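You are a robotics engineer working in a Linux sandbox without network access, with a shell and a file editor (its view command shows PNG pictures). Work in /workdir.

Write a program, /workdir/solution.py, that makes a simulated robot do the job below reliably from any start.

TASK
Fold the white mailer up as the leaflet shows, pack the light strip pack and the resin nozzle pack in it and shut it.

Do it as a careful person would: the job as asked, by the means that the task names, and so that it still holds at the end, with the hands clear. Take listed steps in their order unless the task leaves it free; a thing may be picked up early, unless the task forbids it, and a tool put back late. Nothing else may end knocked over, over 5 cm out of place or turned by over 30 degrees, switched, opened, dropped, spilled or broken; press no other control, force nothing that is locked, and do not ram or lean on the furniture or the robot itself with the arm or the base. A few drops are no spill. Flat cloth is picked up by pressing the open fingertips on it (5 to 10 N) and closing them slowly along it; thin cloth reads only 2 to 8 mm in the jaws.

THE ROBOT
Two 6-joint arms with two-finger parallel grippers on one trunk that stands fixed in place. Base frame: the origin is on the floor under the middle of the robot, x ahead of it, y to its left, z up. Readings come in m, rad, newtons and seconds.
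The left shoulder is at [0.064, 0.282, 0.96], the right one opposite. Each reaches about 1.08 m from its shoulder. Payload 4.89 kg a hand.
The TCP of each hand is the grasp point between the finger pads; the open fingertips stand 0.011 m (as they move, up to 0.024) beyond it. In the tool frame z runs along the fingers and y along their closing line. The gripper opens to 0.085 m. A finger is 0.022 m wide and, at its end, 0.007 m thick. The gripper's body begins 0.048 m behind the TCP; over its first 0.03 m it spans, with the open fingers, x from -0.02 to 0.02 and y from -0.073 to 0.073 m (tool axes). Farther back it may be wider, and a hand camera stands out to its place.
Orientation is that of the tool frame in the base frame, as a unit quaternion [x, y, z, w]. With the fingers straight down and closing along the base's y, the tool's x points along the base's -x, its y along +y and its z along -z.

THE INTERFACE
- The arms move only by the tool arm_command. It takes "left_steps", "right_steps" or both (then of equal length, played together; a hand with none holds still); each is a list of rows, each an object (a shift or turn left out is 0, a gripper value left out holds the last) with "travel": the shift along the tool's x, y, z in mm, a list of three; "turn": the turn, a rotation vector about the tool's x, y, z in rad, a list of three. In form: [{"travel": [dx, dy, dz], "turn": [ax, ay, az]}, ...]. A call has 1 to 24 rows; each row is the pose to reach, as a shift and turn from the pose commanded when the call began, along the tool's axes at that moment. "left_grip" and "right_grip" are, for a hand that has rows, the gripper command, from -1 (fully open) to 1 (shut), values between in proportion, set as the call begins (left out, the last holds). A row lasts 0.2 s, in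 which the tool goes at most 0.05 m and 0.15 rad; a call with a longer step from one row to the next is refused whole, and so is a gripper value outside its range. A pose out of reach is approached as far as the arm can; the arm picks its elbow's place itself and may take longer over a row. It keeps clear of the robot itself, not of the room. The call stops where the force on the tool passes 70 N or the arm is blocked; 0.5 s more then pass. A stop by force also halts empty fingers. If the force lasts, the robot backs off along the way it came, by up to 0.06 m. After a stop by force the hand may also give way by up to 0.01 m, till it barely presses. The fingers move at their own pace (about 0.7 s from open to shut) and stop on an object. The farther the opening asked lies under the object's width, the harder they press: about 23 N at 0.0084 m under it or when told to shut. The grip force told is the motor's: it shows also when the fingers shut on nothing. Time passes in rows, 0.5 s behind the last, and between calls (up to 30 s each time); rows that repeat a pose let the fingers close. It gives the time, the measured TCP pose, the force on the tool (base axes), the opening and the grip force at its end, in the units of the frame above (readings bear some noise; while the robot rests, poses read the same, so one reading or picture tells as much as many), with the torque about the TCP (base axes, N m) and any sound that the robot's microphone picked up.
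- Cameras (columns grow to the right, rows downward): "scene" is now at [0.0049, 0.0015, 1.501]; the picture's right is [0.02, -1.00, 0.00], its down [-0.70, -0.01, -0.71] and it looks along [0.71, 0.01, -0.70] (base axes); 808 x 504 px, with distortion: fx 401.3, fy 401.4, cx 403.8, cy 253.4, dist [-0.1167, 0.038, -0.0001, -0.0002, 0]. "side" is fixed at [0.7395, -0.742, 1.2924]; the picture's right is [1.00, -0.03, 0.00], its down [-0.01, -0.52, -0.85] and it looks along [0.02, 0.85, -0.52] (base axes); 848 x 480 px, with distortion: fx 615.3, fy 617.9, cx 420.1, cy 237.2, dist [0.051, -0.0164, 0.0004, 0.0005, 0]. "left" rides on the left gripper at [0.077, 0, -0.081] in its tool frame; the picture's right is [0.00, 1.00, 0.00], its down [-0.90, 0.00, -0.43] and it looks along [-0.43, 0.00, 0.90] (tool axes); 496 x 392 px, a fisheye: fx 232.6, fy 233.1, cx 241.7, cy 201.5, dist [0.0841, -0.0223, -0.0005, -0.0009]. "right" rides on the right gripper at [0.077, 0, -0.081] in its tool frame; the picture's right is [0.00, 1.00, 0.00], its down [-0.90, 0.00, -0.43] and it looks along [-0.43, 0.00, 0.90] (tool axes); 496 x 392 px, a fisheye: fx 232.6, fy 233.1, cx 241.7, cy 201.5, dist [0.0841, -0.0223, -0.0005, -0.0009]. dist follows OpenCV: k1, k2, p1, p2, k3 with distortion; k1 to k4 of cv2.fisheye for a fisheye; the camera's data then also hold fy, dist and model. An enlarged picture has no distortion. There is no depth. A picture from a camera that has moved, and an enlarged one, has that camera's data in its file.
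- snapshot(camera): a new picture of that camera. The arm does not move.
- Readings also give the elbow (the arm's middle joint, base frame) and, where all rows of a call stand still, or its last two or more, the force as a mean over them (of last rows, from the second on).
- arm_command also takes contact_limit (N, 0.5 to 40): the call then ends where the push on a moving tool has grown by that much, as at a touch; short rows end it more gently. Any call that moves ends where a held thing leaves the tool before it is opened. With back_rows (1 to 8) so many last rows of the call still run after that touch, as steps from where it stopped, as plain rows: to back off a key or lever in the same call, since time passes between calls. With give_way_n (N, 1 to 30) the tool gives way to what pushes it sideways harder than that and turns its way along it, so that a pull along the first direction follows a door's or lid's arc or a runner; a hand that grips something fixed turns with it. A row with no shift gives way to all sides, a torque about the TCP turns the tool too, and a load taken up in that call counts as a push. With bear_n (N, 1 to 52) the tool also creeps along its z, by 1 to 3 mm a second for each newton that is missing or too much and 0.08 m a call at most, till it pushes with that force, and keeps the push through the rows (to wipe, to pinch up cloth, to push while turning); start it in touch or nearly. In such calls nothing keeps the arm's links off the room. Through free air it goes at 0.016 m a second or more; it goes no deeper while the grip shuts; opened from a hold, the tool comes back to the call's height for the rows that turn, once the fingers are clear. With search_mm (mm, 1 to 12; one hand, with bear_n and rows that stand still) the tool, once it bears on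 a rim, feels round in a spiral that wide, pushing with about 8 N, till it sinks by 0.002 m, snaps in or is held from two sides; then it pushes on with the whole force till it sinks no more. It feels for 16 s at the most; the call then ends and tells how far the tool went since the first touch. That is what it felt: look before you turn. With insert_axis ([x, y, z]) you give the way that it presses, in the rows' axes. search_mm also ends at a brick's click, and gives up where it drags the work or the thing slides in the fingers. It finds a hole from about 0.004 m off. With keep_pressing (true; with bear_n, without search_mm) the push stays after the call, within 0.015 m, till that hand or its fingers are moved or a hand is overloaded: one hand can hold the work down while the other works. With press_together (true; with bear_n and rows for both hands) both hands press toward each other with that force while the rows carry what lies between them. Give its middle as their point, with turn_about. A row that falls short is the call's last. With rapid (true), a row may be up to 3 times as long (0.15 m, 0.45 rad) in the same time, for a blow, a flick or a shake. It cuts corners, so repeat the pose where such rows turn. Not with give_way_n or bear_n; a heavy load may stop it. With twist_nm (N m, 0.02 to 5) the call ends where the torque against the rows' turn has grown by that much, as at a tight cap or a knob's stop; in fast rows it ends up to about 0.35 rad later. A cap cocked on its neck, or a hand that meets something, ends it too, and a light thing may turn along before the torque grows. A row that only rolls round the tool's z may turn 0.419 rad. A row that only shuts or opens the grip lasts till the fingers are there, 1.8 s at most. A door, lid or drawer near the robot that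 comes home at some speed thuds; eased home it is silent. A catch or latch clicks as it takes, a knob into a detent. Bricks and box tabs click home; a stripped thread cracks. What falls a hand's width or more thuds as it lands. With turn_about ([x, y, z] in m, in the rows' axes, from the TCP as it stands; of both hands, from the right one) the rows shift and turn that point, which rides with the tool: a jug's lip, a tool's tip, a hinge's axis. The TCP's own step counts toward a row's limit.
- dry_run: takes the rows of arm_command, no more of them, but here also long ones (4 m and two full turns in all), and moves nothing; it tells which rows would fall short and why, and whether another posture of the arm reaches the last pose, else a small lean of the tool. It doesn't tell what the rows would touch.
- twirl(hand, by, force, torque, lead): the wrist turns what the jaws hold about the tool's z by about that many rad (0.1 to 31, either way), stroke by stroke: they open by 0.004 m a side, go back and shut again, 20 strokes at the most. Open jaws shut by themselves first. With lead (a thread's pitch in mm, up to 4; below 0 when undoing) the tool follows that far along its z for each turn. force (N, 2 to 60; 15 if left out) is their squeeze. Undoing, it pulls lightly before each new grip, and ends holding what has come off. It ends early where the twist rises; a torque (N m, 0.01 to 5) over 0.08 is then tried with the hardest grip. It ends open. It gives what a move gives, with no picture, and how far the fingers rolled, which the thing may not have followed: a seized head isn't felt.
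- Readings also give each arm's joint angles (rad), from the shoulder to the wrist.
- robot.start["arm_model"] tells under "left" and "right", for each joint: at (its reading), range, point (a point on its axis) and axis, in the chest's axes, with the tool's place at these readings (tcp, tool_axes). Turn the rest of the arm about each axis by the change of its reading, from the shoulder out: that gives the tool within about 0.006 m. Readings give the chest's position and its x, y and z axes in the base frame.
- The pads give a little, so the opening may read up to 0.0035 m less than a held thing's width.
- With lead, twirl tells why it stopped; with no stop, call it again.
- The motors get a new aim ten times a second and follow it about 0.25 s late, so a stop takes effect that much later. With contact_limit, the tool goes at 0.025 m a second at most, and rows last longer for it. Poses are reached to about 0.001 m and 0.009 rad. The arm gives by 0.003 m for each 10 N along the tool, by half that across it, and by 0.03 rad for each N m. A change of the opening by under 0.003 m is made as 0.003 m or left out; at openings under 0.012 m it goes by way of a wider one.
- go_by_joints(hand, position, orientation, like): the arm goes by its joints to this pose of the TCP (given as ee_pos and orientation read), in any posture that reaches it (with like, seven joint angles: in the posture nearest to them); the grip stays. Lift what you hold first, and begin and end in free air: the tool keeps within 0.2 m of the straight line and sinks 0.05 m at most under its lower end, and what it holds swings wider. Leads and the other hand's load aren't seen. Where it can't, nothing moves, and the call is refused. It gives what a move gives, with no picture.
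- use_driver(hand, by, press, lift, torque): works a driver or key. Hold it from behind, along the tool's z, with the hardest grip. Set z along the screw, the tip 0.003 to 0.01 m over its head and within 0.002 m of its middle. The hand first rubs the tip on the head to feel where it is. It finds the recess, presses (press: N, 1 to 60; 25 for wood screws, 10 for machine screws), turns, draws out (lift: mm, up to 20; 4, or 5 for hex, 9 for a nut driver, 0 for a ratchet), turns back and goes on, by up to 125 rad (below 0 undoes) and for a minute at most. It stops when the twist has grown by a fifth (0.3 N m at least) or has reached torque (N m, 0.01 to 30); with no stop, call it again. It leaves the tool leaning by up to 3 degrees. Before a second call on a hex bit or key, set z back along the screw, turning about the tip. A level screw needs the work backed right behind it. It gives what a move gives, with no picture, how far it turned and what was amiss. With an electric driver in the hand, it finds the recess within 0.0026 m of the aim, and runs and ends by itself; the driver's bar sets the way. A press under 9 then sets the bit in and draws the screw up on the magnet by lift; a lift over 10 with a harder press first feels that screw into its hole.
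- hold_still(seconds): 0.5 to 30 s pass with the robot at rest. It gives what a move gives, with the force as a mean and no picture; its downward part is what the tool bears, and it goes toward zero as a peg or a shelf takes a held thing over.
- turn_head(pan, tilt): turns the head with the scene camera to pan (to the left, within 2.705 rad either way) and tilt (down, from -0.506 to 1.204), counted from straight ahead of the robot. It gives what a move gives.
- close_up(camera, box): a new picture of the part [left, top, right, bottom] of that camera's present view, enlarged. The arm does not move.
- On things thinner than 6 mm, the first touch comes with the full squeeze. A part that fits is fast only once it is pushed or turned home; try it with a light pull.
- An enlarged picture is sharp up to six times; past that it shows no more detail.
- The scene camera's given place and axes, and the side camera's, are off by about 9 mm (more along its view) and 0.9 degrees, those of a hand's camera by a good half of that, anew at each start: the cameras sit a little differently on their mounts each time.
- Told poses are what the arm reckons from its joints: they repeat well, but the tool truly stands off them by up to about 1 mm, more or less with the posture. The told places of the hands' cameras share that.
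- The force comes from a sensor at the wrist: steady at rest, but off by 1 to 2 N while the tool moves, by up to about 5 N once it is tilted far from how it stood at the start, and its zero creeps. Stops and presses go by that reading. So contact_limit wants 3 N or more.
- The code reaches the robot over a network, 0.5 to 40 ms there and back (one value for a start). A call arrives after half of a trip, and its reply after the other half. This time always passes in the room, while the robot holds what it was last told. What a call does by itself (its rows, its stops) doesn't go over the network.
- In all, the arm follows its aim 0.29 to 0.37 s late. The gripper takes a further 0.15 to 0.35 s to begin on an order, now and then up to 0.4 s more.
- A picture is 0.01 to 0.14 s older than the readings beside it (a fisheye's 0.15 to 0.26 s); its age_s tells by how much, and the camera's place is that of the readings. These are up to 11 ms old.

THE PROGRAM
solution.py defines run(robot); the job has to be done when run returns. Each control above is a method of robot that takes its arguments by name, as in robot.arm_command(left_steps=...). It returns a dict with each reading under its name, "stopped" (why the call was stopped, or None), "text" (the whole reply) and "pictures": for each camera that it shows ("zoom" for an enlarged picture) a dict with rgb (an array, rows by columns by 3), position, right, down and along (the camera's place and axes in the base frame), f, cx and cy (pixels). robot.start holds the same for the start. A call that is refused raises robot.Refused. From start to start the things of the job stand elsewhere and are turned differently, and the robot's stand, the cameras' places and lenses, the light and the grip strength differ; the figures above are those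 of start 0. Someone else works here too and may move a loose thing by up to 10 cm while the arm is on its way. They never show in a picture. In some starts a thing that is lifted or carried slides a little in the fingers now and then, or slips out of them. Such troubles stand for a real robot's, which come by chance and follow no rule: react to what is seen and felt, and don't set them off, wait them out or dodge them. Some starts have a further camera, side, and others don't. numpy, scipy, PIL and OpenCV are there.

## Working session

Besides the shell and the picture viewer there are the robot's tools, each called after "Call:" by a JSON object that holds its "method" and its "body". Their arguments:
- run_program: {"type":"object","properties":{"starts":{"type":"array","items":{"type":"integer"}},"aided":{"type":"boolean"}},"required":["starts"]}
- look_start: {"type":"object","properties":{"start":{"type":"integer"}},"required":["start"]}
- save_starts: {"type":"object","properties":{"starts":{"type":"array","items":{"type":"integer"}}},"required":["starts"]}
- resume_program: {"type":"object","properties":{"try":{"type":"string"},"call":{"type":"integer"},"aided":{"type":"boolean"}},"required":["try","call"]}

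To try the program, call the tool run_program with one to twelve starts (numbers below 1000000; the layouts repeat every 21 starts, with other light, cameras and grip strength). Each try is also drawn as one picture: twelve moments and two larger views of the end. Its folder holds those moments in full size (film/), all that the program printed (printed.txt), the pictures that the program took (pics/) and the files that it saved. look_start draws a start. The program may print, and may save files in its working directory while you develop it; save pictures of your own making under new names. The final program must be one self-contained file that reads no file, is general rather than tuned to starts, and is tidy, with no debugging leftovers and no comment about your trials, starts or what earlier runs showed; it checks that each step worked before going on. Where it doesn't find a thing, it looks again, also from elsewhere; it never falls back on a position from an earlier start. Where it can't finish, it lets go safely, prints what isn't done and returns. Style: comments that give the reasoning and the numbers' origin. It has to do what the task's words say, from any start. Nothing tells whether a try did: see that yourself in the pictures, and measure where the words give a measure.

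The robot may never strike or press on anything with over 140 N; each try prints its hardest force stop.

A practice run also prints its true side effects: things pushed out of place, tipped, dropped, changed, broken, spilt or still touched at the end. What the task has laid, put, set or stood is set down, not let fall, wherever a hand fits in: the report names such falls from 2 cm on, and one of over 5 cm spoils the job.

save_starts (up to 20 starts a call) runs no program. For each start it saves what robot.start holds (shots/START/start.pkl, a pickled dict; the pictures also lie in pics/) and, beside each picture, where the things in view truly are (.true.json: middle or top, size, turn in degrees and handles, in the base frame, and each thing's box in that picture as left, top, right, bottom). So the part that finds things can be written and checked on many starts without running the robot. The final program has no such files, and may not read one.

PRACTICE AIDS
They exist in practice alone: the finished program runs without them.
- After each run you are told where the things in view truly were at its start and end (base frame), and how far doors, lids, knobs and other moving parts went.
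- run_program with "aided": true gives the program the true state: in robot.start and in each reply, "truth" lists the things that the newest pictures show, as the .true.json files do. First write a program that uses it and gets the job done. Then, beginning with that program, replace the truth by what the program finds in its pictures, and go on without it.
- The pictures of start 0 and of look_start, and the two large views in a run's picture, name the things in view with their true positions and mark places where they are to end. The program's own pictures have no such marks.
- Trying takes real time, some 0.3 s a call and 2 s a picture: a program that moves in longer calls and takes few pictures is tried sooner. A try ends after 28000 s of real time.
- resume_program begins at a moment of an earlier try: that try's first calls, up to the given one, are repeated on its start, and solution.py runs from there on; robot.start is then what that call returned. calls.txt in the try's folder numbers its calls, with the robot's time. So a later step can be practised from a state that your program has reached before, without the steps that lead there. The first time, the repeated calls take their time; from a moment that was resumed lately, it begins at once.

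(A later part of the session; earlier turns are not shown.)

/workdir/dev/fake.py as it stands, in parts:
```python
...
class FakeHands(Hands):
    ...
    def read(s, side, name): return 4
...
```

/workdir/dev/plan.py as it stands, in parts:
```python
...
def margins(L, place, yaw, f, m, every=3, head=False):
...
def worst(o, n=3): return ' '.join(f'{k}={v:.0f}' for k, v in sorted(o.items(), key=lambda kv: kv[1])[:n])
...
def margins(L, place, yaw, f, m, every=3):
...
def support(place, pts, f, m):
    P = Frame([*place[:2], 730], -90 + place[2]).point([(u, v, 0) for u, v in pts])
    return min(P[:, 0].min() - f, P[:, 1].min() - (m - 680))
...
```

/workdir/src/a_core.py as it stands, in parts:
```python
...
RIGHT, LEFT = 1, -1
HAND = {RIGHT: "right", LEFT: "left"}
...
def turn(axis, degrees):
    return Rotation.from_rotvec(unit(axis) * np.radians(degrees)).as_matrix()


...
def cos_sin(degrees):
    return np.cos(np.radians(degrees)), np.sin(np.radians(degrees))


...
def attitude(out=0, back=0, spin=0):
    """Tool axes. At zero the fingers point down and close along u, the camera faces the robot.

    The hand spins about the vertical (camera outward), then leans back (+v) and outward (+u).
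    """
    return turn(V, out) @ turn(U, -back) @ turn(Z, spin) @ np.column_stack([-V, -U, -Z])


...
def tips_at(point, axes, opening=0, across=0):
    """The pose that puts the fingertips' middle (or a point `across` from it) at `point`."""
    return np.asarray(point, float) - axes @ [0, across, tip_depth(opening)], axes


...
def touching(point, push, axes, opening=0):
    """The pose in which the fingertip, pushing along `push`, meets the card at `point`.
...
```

```bash
cd /workdir && cat > /tmp/t5.py <<'E'
exec(open('/workdir/dev/plan.py').read())
f, m = 640, 337
def room_dist(X, f, m):
    r = m - 680
    return {'counter': np.maximum(X[..., 1] - (r - 186), X[..., 2] - 865), 'bottle': np.maximum(X[..., 1] - (r - 270), X[..., 2] - 1060),
            'leaflet': np.maximum(f + 466 + 0.3 * (X[..., 2] - 730) - X[..., 0], X[..., 2] - 1030)}
def pack(poses, side):
    M = np.diag([side, 1., 1]); return np.array([M @ p for p, R in poses]), np.array([M @ R @ np.diag([1., side, 1]) for p, R in poses]), np.ones(len(poses), bool)
def front(a):
    c, s = cos_sin(a); return touching(np.array([35, -54 - 45 * c, 1.4 + 45 * s]), s * V + c * Z, attitude(out=30, back=np.interp(a, (30, 130), (-35, -15))))
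def back(a, u=50):
    c, s = cos_sin(a); radius = np.interp(a, (45, 85, 130), (180, 145, 70))
    return touching(np.array([u, 54 + radius * c, 1.4 + radius * s]), -s * V + c * Z, attitude(out=np.interp(a, (110, 145), (58, 35)), back=np.interp(a, (30, 70, 100), (-10, 22, 10))))
def rais(a, o=(30, 30), b=(-35, -35)):
    c, s = cos_sin(a)
    return touching(np.array([88.2 + 90 * c, np.interp(a, (20, 60), (-38, -25)), 1.4 + 90 * s]), -s * U + c * Z, attitude(out=np.interp(a, (20, 93), o), back=np.interp(a, (50, 93), b)))
def roll(a):
    outer, roll = min(a, 90), max(a - 90, 0); place = np.array([88.2, 10, 1.4])
    for length, slope in ((58.9, outer), (7, outer + roll / 2), (np.interp(roll, (0, 90, 120, 135), (36, 30, 35, 44)), outer + roll)):
        c, s = cos_sin(slope); place = place + length * np.array([c, 0, s])
    return touching(place, -s * U + c * Z, attitude(out=np.interp(a, (40, 90, 135, 180, 210, 225), (58, 50, 40, 25, 15, 8)), back=-38), 40)
def ear(end, a):
    c, s = cos_sin(a); radius = np.interp(a, (70, 110), (42, 36))
    axes = attitude(out=np.interp(a, (0, 90, 140), (15, 25, 20)), back=np.interp(a, (0, 90, 140), (-15, -5, 5))) if end < 0 else attitude(out=np.interp(a, (40, 90, 140), (45, 32, 20)), back=np.interp(a, (0, 40, 90, 140), (12, 8, -7, -17)))
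    return touching(np.array([84.8 + radius * c, end * (54 - radius * s), 12]), -s * U - end * c * V, axes)
def wing(a):
    c, s = cos_sin(a); return touching(np.array([77.1 + 36 * c, 54 - 36 * s, 118]), -s * U - c * V, turn(Z, np.interp(a, (0, 90, 150), (15, -15, -45))) @ attitude(out=65))
H = lambda u, v, z, ax, w: ([tips_at((u, v, z), ax, w), tips_at((u, v, z + 60), ax, w)], (u + (w / 2 if abs(ax[0, 1]) > .7 else 0), v))
FLAP = [H(182, 12, 3, attitude(out=5, spin=90), 50), H(182, 12, 3, attitude(out=28, spin=90), 50), H(178, -5, 3, attitude(back=-25), 40)]
BASEH = [H(46, -3, 3, attitude(out=11, spin=90), 24), H(25, -3, 3, attitude(out=25, spin=90), 24), H(25, 22, 3, attitude(back=-25), 40), H(88, -3, 62, attitude(out=32, spin=90), 70)]
TUCK = [H(20, 54, 183, attitude(back=-5, spin=90), 0), H(40, 54, 183, attitude(out=25, back=-5, spin=90), 0)]
under = lambda u, v, **k: [touching(np.array([u, v - 20, -24]), Z, attitude(**{'out': 30, 'back': -35, **k}))]
def run(name, side, work, holds, edge=False, pressed=(), ys=range(-280, 110, 15)):
    places = [(f + 22, y, 0) for y in ys] if edge else [(x, y, w) for x in (f + 22, f + 45, f + 70, f + 100) for y in range(-280, 100, 30) for w in range(-75, 1, 15)]
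    for i, (hp, pt) in enumerate(holds):
        L = {side: pack([p for p in work for _ in hp], side), -side: pack(hp * len(work), -side)}
        pts = [(-side * pt[0], pt[1]), (0, 0)] + [(side * u, v) for u, v in pressed]
        res = sorted(((min(o.values()), pl, worst(o)) for pl in places if support(pl, pts, f, m) >= 10 for o in [margins(L, pl, 45, f, m, 1)]), reverse=True)
        if res[0][0] > -40: print('%-18s' % name, i, *res[0][1:], ' n>10:', sum(r[0] > 10 for r in res), [r[1][1] for r in res if r[0] > 0] if edge else '')
run('front', RIGHT, under(35, -113) + [front(a) for a in (0, 60, 100, 146)], [H(32, 25, 3, attitude(), 60), H(40, 90, 3, attitude(out=10, spin=90), 24)], True)
run('back', LEFT, [back(16, 120)] + [back(a) for a in (16, 45, 70, 100, 145)], FLAP, True)
for s in HAND:
    run('ears ' + HAND[s], s, [ear(e, a) for e in (1, -1) for a in (-48, 0, 90, 150)], FLAP)
    for o, b in (((30, 30), (-35, -35)), ((0, 25), (-35, -25)), ((-10, 20), (-35, -25))):
        run('raise %s %d' % (HAND[s], o[0]), s, under(178, -50, out=o[0]) + [rais(a, o, b) for a in (0, 30, 60, 93)], BASEH, True)
    run('lock ' + HAND[s], s, [roll(a) for a in (40, 90, 135, 180, 225)] + [tips_at((84.7, 18, 8), attitude(back=-38), 12)], BASEH[:2] + BASEH[3:], pressed=[(85, -5), (-85, 0)])
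    run('wing ' + HAND[s], s, [wing(a) for a in (-40, 0, 90, 150)], TUCK)
E
time python3 /tmp/t5.py
```

```text
front              0 (662, -25, 0) arms=60 r-plate=60 r-far=82  n>10: 15 [-25, -40, -55, -70, -85, -10, -100, 5, 20, -115, -130, 35, 50, -145, 65, 80, -160]
front              1 (662, -55, 0) r-plate=77 r-counter=87 r-far=88  n>10: 15 [-55, -70, -40, -85, -25, -10, -100, 5, 20, -115, -130, 35, 50, -145, 65, 80, -160]
back               0 (662, -130, 0) r-far=-13 r-counter=39 r-bottle=64  n>10: 0 []
back               1 (662, -25, 0) r-far=-11 r-counter=26 r-bottle=68  n>10: 0 []
back               2 (662, -25, 0) l-self=88 r-counter=96 r-far=101  n>10: 15 [-25, -10, 35, 5, 20, 50, -40, 65, 80, 95, -55, -70, -85, -100, -115, -130]
ears right         0 (710, 20, -45) r-far=24 r-counter=24 arms=26  n>10: 7 
ears right         1 (710, 20, -45) arms=22 r-far=24 r-counter=24  n>10: 4 
ears right         2 (710, 20, -45) r-far=24 r-counter=24 arms=25  n>10: 8 
raise right 30     0 (662, 35, 0) l-self=41 r-counter=49 l-near=86  n>10: 7 [35, 50, 20, 65, 80, 95, 5, -10]
raise right 30     1 (662, 20, 0) l-self=32 r-counter=35 l-near=75  n>10: 7 [20, 35, 50, 5, 65, 80, 95, -10]
raise right 30     2 (662, 20, 0) l-self=34 r-counter=35 l-near=62  n>10: 4 [20, 35, 5, 50, -10, 65]
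raise right 30     3 (662, 95, 0) l-self=44 l-near=88 l-plate=88  n>10: 7 [95, 80, 65, 50, 35, 20, 5, -10]
raise right 0      0 (662, -40, 0) r-counter=65 l-self=71 r-far=117  n>10: 14 [-40, -25, -10, -55, 5, 20, 35, -70, 50, 65, -85, 80, 95, -100, -115, -130]
raise right 0      1 (662, -40, 0) l-self=54 r-counter=65 l-near=98  n>10: 14 [-40, -55, -25, -10, -70, 5, 20, -85, 35, 50, 65, 80, 95, -100, -115, -130]
raise right 0      2 (662, -40, 0) r-counter=65 l-self=69 arms=78  n>10: 11 [-40, -25, -55, -10, 5, -70, 20, -85, 35, -100, 50, 65, -115, -130]
raise right 0      3 (662, 95, 0) l-self=44 r-plate=50 r-far=86  n>10: 14 [95, 80, 65, -70, 50, -55, 35, -85, -40, 20, -25, 5, -10, -100, -115, -130]
raise right -10    0 (662, -55, 0) r-counter=75 l-self=79 r-plate=109  n>10: 16 [-55, -40, -25, -70, -10, 5, -85, 20, -100, 35, 50, -115, 65, 80, 95, -130, -145, -175, -160]
raise right -10    1 (662, -70, 0) r-counter=62 l-self=68 l-near=113  n>10: 16 [-70, -55, -40, -85, -25, -100, -10, 5, -115, 20, 35, 50, 65, -130, 80, 95, -145, -175, -160]
raise right -10    2 (662, -55, 0) arms=71 r-counter=75 l-self=79  n>10: 13 [-55, -40, -70, -25, -10, -85, -100, 5, -115, 20, 35, -130, 50, -145, 65, -175, -160]
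raise right -10    3 (662, -100, 0) r-counter=43 l-self=45 l-near=91  n>10: 16 [-100, -85, 65, -70, -115, 50, -55, 80, 35, -40, 20, -25, 5, -10, 95, -130, -145, -175, -160]
lock right         0 (685, 50, -15) r-counter=46 r-far=51 arms=56  n>10: 27 
lock right         1 (685, 50, -15) r-counter=46 r-far=51 arms=62  n>10: 27 
lock right         2 (685, 50, -15) r-counter=46 r-far=51 arms=57  n>10: 27 
wing right         0 (740, 20, -60) r-counter=33 r-plate=34 r-far=35  n>10: 18 
wing right         1 (740, 20, -60) arms=30 r-counter=33 r-plate=34  n>10: 17 
ears left          0 (740, -160, -30) r-far=13 r-bottle=57 r-counter=70  n>10: 3 
ears left          1 (740, 80, -30) l-self=44 r-far=52 l-leaflet=84  n>10: 8 
ears left          2 (740, -100, -15) l-self=35 r-counter=62 l-near=67  n>10: 7 
raise left 0       0 (662, -250, 0) r-far=1 l-plate=6 r-bottle=54  n>10: 0 [-250, -265, -235, -280]
raise left 0       1 (662, -250, 0) r-far=1 l-plate=6 r-bottle=19  n>10: 0 [-250, -235, -265]
raise left 0       2 (662, -265, 0) l-plate=13 r-counter=19 arms=78  n>10: 1 [-265, -280, -250, -235]
raise left 0       3 (662, -190, 0) l-plate=-7 r-far=-6 r-bottle=-5  n>10: 0 []
raise left -10     0 (662, -235, 0) r-far=1 l-plate=27 r-bottle=67  n>10: 0 [-235, -250, -220, -265, -205, -280, -190]
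raise left -10     1 (662, -190, 0) r-far=3 l-plate=10 l-self=45  n>10: 0 [-190, -205, -175, -220, -160, -235, -250, -265, -145]
raise left -10     2 (662, -250, 0) r-counter=32 l-plate=35 arms=57  n>10: 5 [-250, -235, -220, -265, -205, -190, -280, -175, -160, -145]
raise left -10     3 (662, -145, 0) r-far=-3 l-plate=0 l-self=6  n>10: 0 []
lock left          0 (740, -280, -75) r-far=15 l-leaflet=28 r-counter=54  n>10: 3 
lock left          1 (740, -190, -60) r-far=35 r-counter=49 arms=80  n>10: 30 
lock left          2 (740, -70, -60) r-far=93 l-plate=104 l-leaflet=109  n>10: 59 
wing left          0 (662, -250, -75) r-far=-32 l-far=-16 l-leaflet=52  n>10: 0 
wing left          1 (662, -70, -60) l-leaflet=56 r-far=65 arms=66  n>10: 50 
real	0m6.177s
user	0m6.144s
sys	0m0.088s
```

```bash
cd /workdir; ls; wc -l src/*.py dev/*.py
```

```text
dev
pics
runs
shots
solution.py
src
start0
   212 src/a_core.py
   433 src/b_vision.py
   436 src/c_bench.py
   531 src/d_job.py
   115 dev/aid.py
    12 dev/build.py
    19 dev/camlib.py
     7 dev/chk.py
    27 dev/e1.py
    16 dev/e2.py
    31 dev/e3.py
    39 dev/e4.py
    21 dev/e5.py
    36 dev/e6.py
    35 dev/e7.py
   108 dev/fake.py
     5 dev/fk.py
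    27 dev/fk2.py
   137 dev/geo.py
    14 dev/m1.py
    15 dev/m2.py
     6 dev/m3.py
     9 dev/m4.py
    15 dev/m5.py
     8 dev/m6.py
     5 dev/m7.py
    16 dev/m8.py
    60 dev/plan.py
    27 dev/reg.py
     7 dev/sheet.py
    47 dev/simclear.py
    13 dev/top.py
    36 dev/vlib.py
    10 dev/x1.py
    34 dev/x2.py
     7 dev/x3.py
    14 dev/x4.py
    11 dev/x5.py
    17 dev/x6.py
     7 dev/xfix.py
    15 dev/xl.py
    95 dev/xlib.py
  2735 total
```

```bash
cd /workdir; cat src/a_core.py
```

```text
import re
from contextlib import suppress
from functools import partial

import cv2
import numpy as np
from scipy.optimize import least_squares
from scipy.spatial import cKDTree
from scipy.spatial.transform import Rotation

U, V, Z = np.eye(3)
RIGHT, LEFT = 1, -1
HAND = {RIGHT: "right", LEFT: "left"}
CARD = 2.8


class Trouble(Exception):
    """A step did not work and cannot be put right."""


def unit(v):
    return np.asarray(v, float) / (np.linalg.norm(v) + 1e-12)


def turn(axis, degrees):
    return Rotation.from_rotvec(unit(axis) * np.radians(degrees)).as_matrix()


def rotvec(matrix):
    return Rotation.from_matrix(matrix).as_rotvec()


def cos_sin(degrees):
    return np.cos(np.radians(degrees)), np.sin(np.radians(degrees))


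def wrap(degrees, period=360):
    return (degrees + period / 2) % period - period / 2


def between(a, b, t):
    """The pose a fraction t of the way from pose a to pose b."""
    swing = Rotation.from_rotvec(rotvec(a[1].T @ b[1]) * t).as_matrix()
    return a[0] + (b[0] - a[0]) * t, a[1] @ swing


class Frame:
    """A frame lying on the table: origin in base mm, yaw of its u axis in degrees."""

    def __init__(self, origin, yaw):
        self.origin = np.array(origin, float)
        self.yaw = yaw
        self.axes = turn(Z, yaw)

    def point(self, local):
        return self.origin + np.asarray(local, float) @ self.axes.T

    def local(self, point):
        return (np.asarray(point, float) - self.origin) @ self.axes

    def near(self, other, mm, degrees):
        return np.linalg.norm((self.origin - other.origin)[:2]) < mm and abs(wrap(self.yaw - other.yaw)) < degrees

    def pose(self, local, side):
        """Poses are written for the right hand; the left hand gets their mirror image."""
        mirror = np.diag([side, 1, 1])
        return self.point(mirror @ local[0]), self.axes @ mirror @ local[1] @ np.diag([1, side, 1])

    def local_pose(self, pose, side):
        mirror = np.diag([side, 1, 1])
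        return mirror @ self.local(pose[0]), mirror @ self.axes.T @ pose[1] @ np.diag([1, side, 1])


def attitude(out=0, back=0, spin=0):
    """Tool axes. At zero the fingers point down and close along u, the camera faces the robot.

    The hand spins about the vertical (camera outward), then leans back (+v) and outward (+u).
    """
    return turn(V, out) @ turn(U, -back) @ turn(Z, spin) @ np.column_stack([-V, -U, -Z])


def tip_depth(opening):
    """How far the fingertips stand beyond the TCP; they swing on 57.5 mm links."""
    return np.sqrt(57.5 ** 2 - (opening / 2 - 5.6) ** 2) - 33.2


def tips_at(point, axes, opening=0, across=0):
    """The pose that puts the fingertips' middle (or a point `across` from it) at `point`."""
    return np.asarray(point, float) - axes @ [0, across, tip_depth(opening)], axes


def fingertip(opening):
    """Corners of the pad and its backing, measured from the middle between the fingertips.

    Shut, both fingers count as one; open, only the inboard finger does the work.
    """
    half = np.array([(i * x, opening / 2 + y, z) for i in (1, -1)
                     for x, y, z in ((11, 0, 0), (11, 6.5, 0), (7.5, 10, -6), (7.5, 12.5, -10))])
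    return half if opening else np.vstack([half, half * [1, -1, 1]])


def touching(point, push, axes, opening=0):
    """The pose in which the fingertip, pushing along `push`, meets the card at `point`.

    `point` lies in the card's mid-plane. The leading corners are averaged softly, so that
    the pose does not jump where one corner takes over from another.
    """
    corners = fingertip(opening) @ axes.T
    lead = corners @ push
    weights = np.exp((lead - lead.max()) / 2)
    contact = weights @ corners / weights.sum()
    return tips_at(point - contact - push * (lead.max() - contact @ push + CARD / 2), axes, opening)


class Hands:
    """Moves both hands through poses given in the base frame (mm)."""

    def __init__(self, robot):
        self.robot = robot
        self.reply = robot.start
        self.clicks = 0
        self.carrying = False
        self.aim = {side: self.pose(side) for side in HAND}

    def read(self, side, name):
        return self.reply[f"{HAND[side]}_{name}"]

    def pose(self, side):
        return (np.array(self.read(side, "ee_pos")) * 1000,
                Rotation.from_quat(self.read(side, "orientation")).as_matrix())

    def opening(self, side):
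        return self.read(side, "grip_width") * 1000

    def force(self, side):
        return np.array(self.reply.get(f"{HAND[side]}_mean force", self.read(side, "ft_force")))

    def arm(self, side):
        """Points along the arm from the elbow to the flange, by the robot's model of its joints."""
        model = self.robot.start["arm_model"][HAND[side]]
        origin, axes, joints = np.array(self.reply["chest position"]), np.eye(3), []
        for angle, at, point, axis in zip(self.read(side, "joint angles"), model["at"], model["point"], model["axis"]):
            joints.append(1000 * (origin + axes @ point))
            swing = turn(axis, np.degrees(angle - at))
            origin, axes = origin + axes @ (point - swing @ point), axes @ swing
        # The last two axes cross 100 mm behind the flange.
        joints.insert(6, joints[6] - 100 * self.pose(side)[1][:, 2])
        return np.vstack([np.linspace(a, b, 12) for a, b in zip(joints[3:], joints[4:])])

    def wait(self, seconds):
        self.reply = self.robot.hold_still(seconds=seconds)

    def call(self, rows, openings, options):
        """One arm_command. Returns why it stopped, or None."""
        arguments = dict(options)
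        for side, poses in rows.items():
            origin, axes = self.aim[side]
            # While a hand bears down, the robot finds the height by itself.
            free = [1, 1, "bear_n" not in options]
            arguments[f"{HAND[side]}_steps"] = [
                {"travel": (axes.T @ ((p - origin) * free)).tolist(), "turn": rotvec(axes.T @ r).tolist()}
                for p, r in poses]
            if side in openings:
                arguments[f"{HAND[side]}_grip"] = float(np.clip(1 - openings[side] / 42.5, -1, 1))
        try:
            self.reply = self.robot.arm_command(**arguments)
        except self.robot.Refused as refusal:
            raise Trouble(f"a move was refused ({refusal})") from refusal
        self.clicks += len(re.findall("click", "".join(re.findall("heard:.*", self.reply["text"]))))
        why = self.reply["stopped"] or ("out of reach" if "out of reach" in self.reply["text"] else None)
        for side, poses in rows.items():
            if why and "row's line" in why:
                row = int(re.search(r"row (\d+)", why).group(1))
                a, b = ([self.aim[side]] + poses)[row - 1:row + 1]
                way = b[0] - a[0]
                along = (self.pose(side)[0] - a[0]) @ way / max(way @ way, 1e-9)
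                self.aim[side] = a[0] + along * way, between(a, b, np.clip(along, 0, 1))[1]
            elif why:
                self.aim[side] = self.pose(side)
            elif "bear_n" in options:
                self.aim[side] = np.r_[poses[-1][0][:2], self.pose(side)[0][2]], poses[-1][1]
            else:
                self.aim[side] = poses[-1]
        return why

    def move(self, ways, openings=None, step=40, still=0, **options):
        """Runs the hands through their waypoints together. True if a contact_limit ended it."""
        rows = {side: [] for side in ways}
        last = {side: self.aim[side] for side in ways}
        for i in range(max(map(len, ways.values()), default=0)):
            goal = {side: way[min(i, len(way) - 1)] for side, way in ways.items()}
            count = 1 + int(max(max(np.linalg.norm(goal[side][0] - last[side][0]) / step,
                                    np.linalg.norm(rotvec(last[side][1].T @ goal[side][1])) / 0.13)
                                for side in ways))
            for side in ways:
                rows[side] += [between(last[side], goal[side], (k + 1) / count) for k in range(count)]
            last = goal
        rows = {side: poses + poses[-1:] * still for side, poses in rows.items()}
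        while any(rows.values()):
            why = self.call({side: poses[:24] for side, poses in rows.items()}, openings or {}, options)
            done = 24
            if why and "as much as was asked" in why:
                return True
            if why and "left the tool" in why and not self.carrying:
                # Letting go of card that was only pressed on is reported in this way, too.
                done = int(re.search(r"row (\d+)", why).group(1))
                rest = {side: poses[done - 1:] for side, poses in rows.items()}
                return self.move(rest, openings, step + 1, **options)
            if why:
                raise Trouble(f"a hand was stopped ({why})")
            rows = {side: poses[done:] for side, poses in rows.items()}
        return False
```

```bash
cd /workdir; cat src/b_vision.py
```

```text
# ------------------------------------------------------------------------------------------------
# The mailer's shape: measured on enlarged pictures of the flat blank, scaled by its known size.
# u runs to the right, v from the base's middle toward the lid; creases lie in the card's mid-plane.

def panel_table():
    """Each panel's parent, a point on its crease, the crease's axis and its outline when flat."""
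    def both_halves(half):
        return half + [(-u, v) for u, v in reversed(half)]

    panels = {
        "base": (None, 54 * V, -U, both_halves([(88.2, -54), (88.2, 54)])),
        "front": ("base", -54 * V, -U, both_halves([(84.8, -113.2), (84.8, -54)])),
        "back": ("base", 54 * V, U, both_halves([(84.8, 54), (84.8, 113.2)])),
        "lid": ("back", 113.2 * V, U, both_halves([(77.1, 113.2), (77.1, 217.5)])),
        "tuck": ("lid", 217.5 * V, U, both_halves([(72.2, 217.5), (72.2, 250), (66.3, 264.4), (52, 270.3)])),
    }
    ear = [(84.8, 57.2), (130.3, 57.3), (134.2, 61.3), (134.2, 94.7), (109.3, 109), (84.8, 111.6)]
    wing = [(77.1, 114.5), (88.7, 118), (100.6, 125.8), (114.5, 141.6), (126.5, 160), (126.5, 193.2), (77.1, 210.3)]
    for side, hand in HAND.items():
        for name, parent, outline in (
                ("front ear", "front", [(u, -v) for u, v in ear]), ("back ear", "back", ear), ("wing", "lid", wing),
                ("wall", "base", [(88.2, -54), (93, -55.4), (147.1, -55.4), (147.1, 55.4), (93, 55.4), (88.2, 54)]),
                ("top", f"{hand} wall", [(147.1, -51.5), (154.1, -51.5), (154.1, 51.5), (147.1, 51.5)]),
                ("inner", f"{hand} top", [(154.1, -51.5), (210.1, -48.2), (210.1, 48.2), (154.1, 51.5)])):
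            panels[f"{hand} {name}"] = (parent, side * outline[0][0] * U, -side * V,
                                        [(side * u, v) for u, v in outline])
    return panels


def sides_of(outline):
    """Start, end and outward normal of each side of a convex outline."""
    start = np.array(outline, float)
    end = np.roll(start, -1, axis=0)
    normal = (end - start) @ [[0, -1], [1, 0]]
    normal *= (np.sign(((start - start.mean(0)) * normal).sum(1)) / np.linalg.norm(normal, axis=1))[:, None]
    return start, end, normal


PANELS = panel_table()
SIDES = [sides_of(panel[3]) for panel in PANELS.values()]


def within(index, points):
    start, _, normal = SIDES[index]
    return (points[:, :2] @ normal.T < (start * normal).sum(1)).all(1)


def edge_table():
    """Points 4 mm apart along all outlines: panel, place, outward normal and whether the card is cut there."""
    outlines = [(index, 1, sides) for index, sides in enumerate(SIDES)]
    for u in (-81.2, 81.2):
        for v in (-28, 28):
            slot = [(u - 2.25, v - 11.3), (u + 2.25, v - 11.3), (u + 2.25, v + 11.3), (u - 2.25, v + 11.3)]
            outlines.append((0, -1, sides_of(slot)))
    rows = []
    for index, sense, sides in outlines:
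        for start, end, normal in zip(*sides):
            count = max(1, int(np.linalg.norm(end - start) / 4))
            rows += [(index, sense, *(start + (end - start) * (k + 0.5) / count), 0, *(sense * normal), 0)
                     for k in range(count)]
    rows = np.array(rows)
    point, outward, slot = rows[:, 2:5], rows[:, 5:8], rows[:, 1] < 0
    crease = np.any([within(index, point + outward) for index in range(len(SIDES))], axis=0)
    return rows[:, 0].astype(int), point, outward, slot | ~crease, slot


EDGE_PANEL, EDGE_POINT, EDGE_OUTWARD, EDGE_CUT, EDGE_SLOT = edge_table()


def carried_by(crease):
    """Which edge points move when this crease is folded."""
    names = [crease]
    for name, panel in PANELS.items():
        if panel[0] in names:
            names.append(name)
    return np.isin(EDGE_PANEL, [list(PANELS).index(name) for name in names])


class Mailer:
    """The mailer as it stands: the frame of its base, and the degrees by which each crease is folded."""

    def __init__(self, frame, angles):
        placed = {None: (frame.axes, frame.point(Z * CARD / 2))}
        for name, (parent, pivot, axis, _) in PANELS.items():
            axes, origin = placed[parent]
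            fold = turn(axis, angles.get(name, 0))
            placed[name] = axes @ fold, origin + axes @ (pivot - fold @ pivot)
        self.axes, self.origins = (np.array([placed[name][k] for name in PANELS]) for k in (0, 1))

    def outlines(self):
        return [origin + sides[0] @ axes[:, :2].T for origin, axes, sides in zip(self.origins, self.axes, SIDES)]

    def edge_points(self, face):
        """The edge points on the inner (face = 1) or outer (-1) face of the card."""
        flat = EDGE_POINT + np.outer(face, Z) * CARD / 2
        return self.origins[EDGE_PANEL] + np.einsum("nij,nj->ni", self.axes[EDGE_PANEL], flat)

    def first_hit(self, eye, points):
        """How far the sight line through each point runs till it meets card, as a share of the way there."""
        nearest = np.full(len(points), np.inf)
        for index, (origin, axes) in enumerate(zip(self.origins, self.axes)):
            start, way = (eye - origin) @ axes, (points - eye) @ axes
            share = -start[2] / (way[:, 2] + 1e-9)
            # A point that lies buried in this panel is hidden as well.
            share[(np.abs(start[2] + way[:, 2]) < 1) & within(index, start + way)] = 0.998
            nearest = np.where(within(index, start + share[:, None] * way), np.minimum(nearest, share), nearest)
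        return nearest

    def edges(self, camera):
        """Where the picture has to step from white card to something darker, and in which direction.

        That is so against the background, and also against other card where the brown cut shows.
        """
        normal = self.axes[EDGE_PANEL, :, 2]
        outward = np.einsum("nij,nj->ni", self.axes[EDGE_PANEL], EDGE_OUTWARD)
        sight = camera.position - self.edge_points(0 * EDGE_PANEL)
        sight /= np.linalg.norm(sight, axis=1)[:, None]
        face = np.sign((normal * sight).sum(1))
        points = self.edge_points(face)
        cut_shows = EDGE_CUT & ((outward * sight).sum(1) > 0.3)
        along = np.cross(normal, outward)
        across = np.cross(along, sight)
        across *= np.sign((across * (outward - normal * (face * cut_shows)[:, None])).sum(1))[:, None]
        end_on = np.linalg.norm(across, axis=1) < 0.3
        in_view = self.first_hit(camera.position, points) > 0.999
        against_room = np.isinf(self.first_hit(camera.position, points + 3 * across))
        pixels = camera.project(points)
        tangent = camera.project(points + along) - pixels
        step = tangent @ [[0, -1], [1, 0]] / np.linalg.norm(tangent, axis=1)[:, None]
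        step *= np.sign(((camera.project(points + across) - pixels) * step).sum(1))[:, None]
        shown = in_view & ~end_on & (cut_shows | against_room | EDGE_SLOT) & camera.shows(pixels)
        return shown, face, pixels, step


# ------------------------------------------------------------------------------------------------
# Seeing

class Camera:
    """A picture and its camera. `error` corrects the mount: three turns (degrees), three shifts (mm)."""

    def __init__(self, picture, error):
        self.picture = picture
        axes = np.column_stack([picture["right"], picture["down"], picture["along"]])
        self.position = 1000 * np.array(picture["position"]) + axes @ error[3:]
        self.axes = axes @ Rotation.from_rotvec(np.radians(error[:3])).as_matrix()

    def project(self, points):
        x, y, z = np.moveaxis((points - self.position) @ self.axes, -1, 0)
        picture, k = self.picture, self.picture.get("dist", np.zeros(4))
        radius = np.hypot(x, y) + 1e-9
        if picture.get("model") == "fisheye":
            angle = np.arctan2(radius, z)
            scale = angle * np.polyval([k[3], k[2], k[1], k[0], 1], angle ** 2) / radius
        else:
            z = np.maximum(z, 1)
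            scale = np.polyval([k[1], k[0], 1], (radius / z) ** 2) / z
        return np.stack([picture["cx"] + picture["f"] * x * scale,
                         picture["cy"] + picture.get("fy", picture["f"]) * y * scale], axis=-1)

    def shows(self, pixels):
        inside = ((pixels > 5) & (pixels < np.array(self.picture["rgb"].shape[1::-1]) - 6)).all(-1)
        if "hands" in self.picture:
            inside &= sample(self.picture["hands"], np.atleast_3d(pixels.T).T).reshape(inside.shape) == 0
        return inside

    def whiteness(self, pixels):
        """The weakest colour channel: high on white card, low on the table and on all that is coloured."""
        if "white" not in self.picture:
            self.picture["white"] = cv2.GaussianBlur(self.picture["rgb"].min(2).astype("f4"), (0, 0), 0.6)
        return sample(self.picture["white"], pixels)

    def drop_to(self, height, points):
        """Where the sight lines through these points meet a level plane."""
        way = points - self.position
        return self.position + way * ((height - self.position[2]) / way[..., 2:])


def sample(image, pixels):
    return cv2.remap(image, pixels.astype("f4"), None, cv2.INTER_LINEAR, borderMode=cv2.BORDER_REPLICATE)


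def plan_grid(low, high, height, cell):
    x, y = np.meshgrid(np.arange(low[0], high[0], cell), np.arange(low[1], high[1], cell), indexing="ij")
    return np.stack([x, y, np.full(x.shape, height)], axis=-1)


def find_steps(camera, pixels, step, reach):
    """The offset (pixels) of the best step from bright to dark across each edge, and its strength (0 to 1)."""
    offsets = np.arange(-reach - 1.5, reach + 1.6, 0.5)
    line = pixels[:, None] + offsets[:, None] * step[:, None]
    # Averaging along the edge evens out the flutes that show in the cut.
    profile = sum(camera.whiteness(line + k * step[:, None, ::-1] * [1, -1]) for k in (-1.5, 0, 1.5)) / 3
    fall = profile[:, :-4] - profile[:, 4:]
    offsets = offsets[2:-2]
    best = 1 + (fall * (1 - 0.4 * (offsets / offsets[-1]) ** 2))[:, 1:-1].argmax(1)
    before, peak, after = (fall[np.arange(len(fall)), best + k] for k in (-1, 0, 1))
    offset = offsets[best] + np.clip(0.25 * (after - before) / np.maximum(2 * peak - before - after, 1e-3), -0.5, 0.5)
    white = np.percentile(camera.picture["white"], 97)
    return offset, np.clip(peak / (0.12 * white) - 0.5, 0, 1)


def agreement(camera, mailer, part=True, reach=2):
    """How many of the expected edges are in the picture, and how many were expected."""
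    shown, _, pixels, step = mailer.edges(camera)
    shown &= part
    return (find_steps(camera, pixels[shown], step[shown], reach)[1].sum(), shown.sum()) if shown.any() else (0, 0)


def fit(scenes, start, spread, reaches):
    """Adjusts parameters till the edges fit. `scenes` turns them into (camera, mailer) pairs.

    `spread` is how far each may be off at the outset; the search narrows through `reaches` (pixels).
    """
    start, spread = np.array(start, float), np.array(spread, float)
    shift = np.zeros(len(start))
    for reach in reaches:
        slopes, misses, strengths = [], [], []
        nudged = [scenes(start + spread * (shift + 0.01 * row)) for row in np.eye(len(start))]
        for k, (camera, mailer) in enumerate(scenes(start + spread * shift)):
            shown, face, pixels, step = mailer.edges(camera)
            if shown.any():
                offset, strength = find_steps(camera, pixels[shown], step[shown], reach)
                moved = np.array([pairs[k][0].project(pairs[k][1].edge_points(face)) for pairs in nudged]) - pixels
                slopes.append((moved * step).sum(-1).T[shown] / 0.01)
                misses.append(offset)
                strengths.append(strength)
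        if not slopes:
            break
        slope, miss, strength = map(np.concatenate, (slopes, misses, strengths))
        change = np.zeros(len(start))
        for scale in np.geomspace(reach, max(0.6, reach / 6), 6):
            # Fingers and shadows make false edges: what does not agree with the rest loses its weight.
            weighted = slope.T * strength / (1 + ((miss - slope @ change) / scale) ** 2) ** 2 / scale ** 2
            change = np.linalg.solve(weighted @ slope + np.eye(len(start)), weighted @ miss - shift)
        shift += change
    return start + spread * shift


def search_mailer(camera, near, angles, radius, yaws, cell=3):
    """Tries the mailer's silhouette at all places within `radius` of a frame, at each yaw."""
    half = 150
    corner = near.origin[:2] - radius - half * cell
    grid = plan_grid(corner, 2 * near.origin[:2] - corner, near.origin[2], cell)
    plan = camera.whiteness(camera.project(grid))
    best = -np.inf, near
    for yaw in yaws:
        shape = np.zeros((2 * half, 2 * half), "u1")
        for outline in Mailer(Frame(near.origin, yaw), angles).outlines():
            cells = (camera.drop_to(near.origin[2], outline) - near.origin)[:, 1::-1] / cell + half
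            cv2.fillConvexPoly(shape, np.round(cells).astype("i4"), 1)
        outside = cv2.dilate(shape, np.ones((13, 13), "u1")) - shape
        inside = shape - cv2.erode(shape, np.ones((13, 13), "u1"))
        contrast = cv2.matchTemplate(plan, (inside / inside.sum() - outside / outside.sum()).astype("f4"), cv2.TM_CCORR)
        if contrast.max() > best[0]:
            row, column = np.unravel_index(contrast.argmax(), contrast.shape)
            best = contrast.max(), Frame(grid[row + half, column + half], yaw)
    return best[1]


def first_fit(picture, near, error):
    """Fits the flat blank's place together with the head camera's mount, which alone scales it by up to 3 %.

    Returns the share of the edges that fit, the place and the mount's error.
    """
    def scene(x):
        return Camera(picture, x[3:]), Mailer(Frame([*x[:2], near.origin[2]], x[2]), {})

    x = fit(lambda x: [scene(x)], [*near.origin[:2], near.yaw, *error], [25, 25, 4] + [0.9] * 3 + [12] * 3,
            (24, 20, 14, 8, 5, 3, 2))
    found, expected = agreement(*scene(x))
    return found / max(expected, 60), Frame([*x[:2], near.origin[2]], x[2]), x[3:]


def table_grey(camera, blank):
    """The table's colour in this camera, taken 15 mm outside the flat blank's edges."""
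    points = blank.edge_points(0 * EDGE_PANEL) + 15 * EDGE_OUTWARD @ blank.axes[0].T
    pixels = camera.project(points)
    bare = np.isinf(blank.first_hit(camera.position, points)) & camera.shows(pixels)
    return np.median(sample(camera.picture["rgb"], pixels[None, bare])[0], axis=0) + 1.0


class Table:
    """The room to work in (base mm): the table's front and right edges, the mat's edge and the leaflet's foot."""

    def __init__(self, camera, near):
        blank = Mailer(near, {})
        covered = np.zeros(camera.picture["rgb"].shape[:2], "u1")
        for outline in blank.outlines():
            cv2.fillConvexPoly(covered, np.round(camera.project(outline)).astype("i4"), 1)
        covered = cv2.dilate(covered, np.ones((9, 9), "u1"))
        grid = plan_grid(near.origin[:2] - [330, 750], near.origin[:2] + 450, near.origin[2], 1.5)
        x, y, pixels = grid[:, 0, 0], grid[0, :, 1], camera.project(grid)
        seen = camera.shows(pixels) & (sample(covered, pixels) == 0)
        colours = cv2.GaussianBlur(sample(camera.picture["rgb"], pixels).astype("f4") + 1, (5, 1), 0)
        red, green, blue = np.moveaxis(np.log(colours / table_grey(camera, blank)), 2, 0)

        purple = (seen & (blue - green > 0.25) & (red > green)).sum(0) > 60
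        self.left = y[purple].min() if purple.any() else y[-1]
        band = (y < self.left - 15) & (y > self.left - 500)

        # The top is lighter than the table's front face: coming toward the robot, that is the first long step.
        plain = seen & (np.abs(blue - red) < 0.3)
        light = (red + green + blue) / 3
        step = np.clip(light[4:] - light[:-4], 0, 0.4) * (plain[4:] & plain[:-4])
        votes = step[:, band].mean(1) * (x[2:-2] < near.origin[0] + 60)
        if votes.max() < 0.04:
            raise Trouble("the table's front edge is not in view")
        last = np.flatnonzero(votes > 0.6 * votes.max())[-1]
        self.front = x[max(last - 5, 0) + votes[max(last - 5, 0):last + 1].argmax() + 2]

        # To the right of the blank, the table ends at the first change of tint that runs along all of it.
        tint = (blue - red)[np.abs(x - self.front - 180) < 160]
        votes = np.abs(np.median(tint[:, 8:] - tint[:, :-8], axis=0)) * (y[4:-4] < near.origin[1] - 260)
        self.right = y[np.flatnonzero(votes >= min(0.07, votes.max()))[-1] + 2]

        white = (seen & (light > 0.45))[:, band].mean(1) > 0.22
        self.back = x[white & (x > self.front + 300)].min(initial=x[-1])
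        self.corners = np.array([(a, b, near.origin[2]) for a in (self.front, self.back) for b in (self.left, self.right)])

    def carries(self, point):
        return self.front < point[0] < self.back + 30 and self.right - 20 < point[1] < self.left + 60


# The packs are cartons of 84 x 48 x 17 mm.
PACK = np.array([(u, v, z) for u in (-24, 24) for v in (-42, 42) for z in (0, 17)], float)
PACKS = ("light strip pack", "resin nozzle pack")
# The range of hue (degrees) and the least saturation: blue print, orange print and yellow cloth.
COLOURS = {"light strip pack": (200, 232, 0.28), "resin nozzle pack": (10, 34, 0.36), "duster": (38, 62, 0.4)}


def coloured(camera, name, grey):
    """Which pixels have this thing's colour, once the light's cast is taken out with the table's grey."""
    balanced = cv2.GaussianBlur(camera.picture["rgb"] * (grey.mean() / grey), (0, 0), 0.7).astype("f4")
    hue, saturation, value = cv2.split(cv2.cvtColor(balanced, cv2.COLOR_RGB2HSV))
    low, high, least = COLOURS[name]
    return ((hue > low) & (hue < high) & (saturation > least) & (value > 0.3 * grey.mean())).astype("u1")


def find_packs(camera, name, grey, height):
    """Frames (v along the pack) that fit patches of the pack's colour, each with its misfit in mm."""
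    mm_per_pixel = 0.9 * (height - camera.position[2]) / camera.axes[2, 2] / camera.picture["f"]
    # The white label splits the colour in two; 22 mm of closing joins the halves.
    join = np.ones((int(22 / mm_per_pixel) | 1,) * 2, "u1")
    colour = cv2.morphologyEx(coloured(camera, name, grey), cv2.MORPH_OPEN, np.ones((3, 3), "u1"))
    count, labels = cv2.connectedComponents(cv2.morphologyEx(colour, cv2.MORPH_CLOSE, join))
    directions = np.column_stack(cos_sin(np.arange(0, 360, 7.5)))
    found = []
    for label in range(1, count):
        pixels = np.argwhere(labels == label)[:, ::-1]
        if not 1200 < len(pixels) * mm_per_pixel ** 2 < 9000:
            continue
        extent = (pixels @ directions.T).max(0) + 0.5

        def misfit(place):
            corners = camera.project(Frame([*place[:2], height], place[2]).point(PACK))
            return ((corners @ directions.T).max(0) - extent) * mm_per_pixel

        sight = camera.axes @ np.r_[(pixels.mean(0) - [camera.picture["cx"], camera.picture["cy"]]), camera.picture["f"]]
        middle = camera.drop_to(height + 8, camera.position + sight)
        best = min((least_squares(misfit, [*middle[:2], yaw], loss="soft_l1") for yaw in (0, 45, 90, 135)),
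                   key=lambda result: result.cost)
        found.append((np.sqrt(np.mean(best.fun ** 2)), Frame([*best.x[:2], height], best.x[2])))
    return sorted(found, key=lambda pair: pair[0])


class Eyes:
    """Takes the pictures, and keeps what is known of how the two cameras in use sit on their mounts."""

    def __init__(self, hands):
        self.hands = hands
        self.errors = {"scene": np.zeros(6), "right": np.zeros(6)}
        self.greys = {}
        self.wide = None

    def shot(self, name):
        picture = self.hands.robot.snapshot(camera=name)["pictures"][name]
        if name == "scene":
            self.wide = picture
        return Camera(picture, self.errors[name])

    def zoom(self, points):
        """An enlarged scene picture of these points, with the parts marked that the hands hide."""
        pixels = Camera(self.wide, self.errors["scene"]).project(points)
        size = np.array(self.wide["rgb"].shape[1::-1])
        # 14 pixels of margin are 35 mm on the table; enlarging past six times shows nothing more.
        half = size / 2 * np.clip(((np.ptp(pixels, axis=0) + 28) / size).max(), 1 / 6, 1)
        middle = np.clip((pixels.min(0) + pixels.max(0)) / 2, half, size - half)
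        box = [int(edge) for edge in np.r_[middle - half, middle + half]]
        picture = self.hands.robot.close_up(camera="scene", box=box)["pictures"]["zoom"]
        camera = Camera(picture, self.errors["scene"])
        picture["hands"] = np.zeros(picture["rgb"].shape[:2], "u1")
        for side in HAND:
            point, axes = self.hands.pose(side)
            span = self.hands.opening(side) / 2 + 13
            # Fingers, linkage, body and hand camera are taken as blocks, the arm as a chain of balls.
            for x, y, z in (((-12, 12), span, (24, -20)), ((-22, 22), 70, (-20, -100)),
                            ((-55, 42), 42, (-90, -190)), ((60, 100), 16, (-80, -118))):
                corners = [(a, b, c) for a in x for b in (-y, y) for c in z]
                hull = cv2.convexHull(camera.project(point + corners @ axes.T).clip(-3000, 3000).astype("i4"))
                cv2.fillConvexPoly(picture["hands"], hull, 255)
            for centre in self.hands.arm(side):
                depth = (centre - camera.position) @ camera.axes[:, 2]
                if depth > 150:
                    cv2.circle(picture["hands"], camera.project(centre).astype(int).tolist(),
                               int(60 / depth * picture["f"]), 255, -1)
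        return camera


def track(camera, box, folds, creases):
    """Fits the mailer's place and folds, beginning with the last ones. `creases` may have moved far.

    Returns the share of the expected edges that the picture bears out, the place and the folds.
    """
    def refine(box, folds, names, spread, reaches):
        def state(x):
            return Frame([*x[:2], box.origin[2]], x[2]), {**folds, **dict(zip(names, x[3:]))}

        start = [*box.origin[:2], box.yaw, *(folds[name] for name in names)]
        return state(fit(lambda x: [(camera, Mailer(*state(x)))], start, spread + [1.5] * len(names), reaches))

    box, folds = refine(box, folds, [], [6, 6, 3], (16, 12, 8, 4))
    for crease in creases:
        def score(angle):
            found, expected = agreement(camera, Mailer(box, {**folds, crease: angle}), carried_by(crease), 3)
            # Without clear evidence, as behind a hand, the crease stays where it was expected.
            return found - 0.4 * expected - np.interp(abs(angle - folds[crease]), (0, 10, 25, 170), (0, 0.3, 5, 8))

        folds = {**folds, crease: max(np.arange(-40, 131, 2.0), key=score)}
    box, folds = refine(box, folds, list(folds), [2, 2, 1], (8, 6, 4, 3, 2))
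    found, expected = agreement(camera, Mailer(box, folds))
    return found / max(expected, 60), box, folds
```

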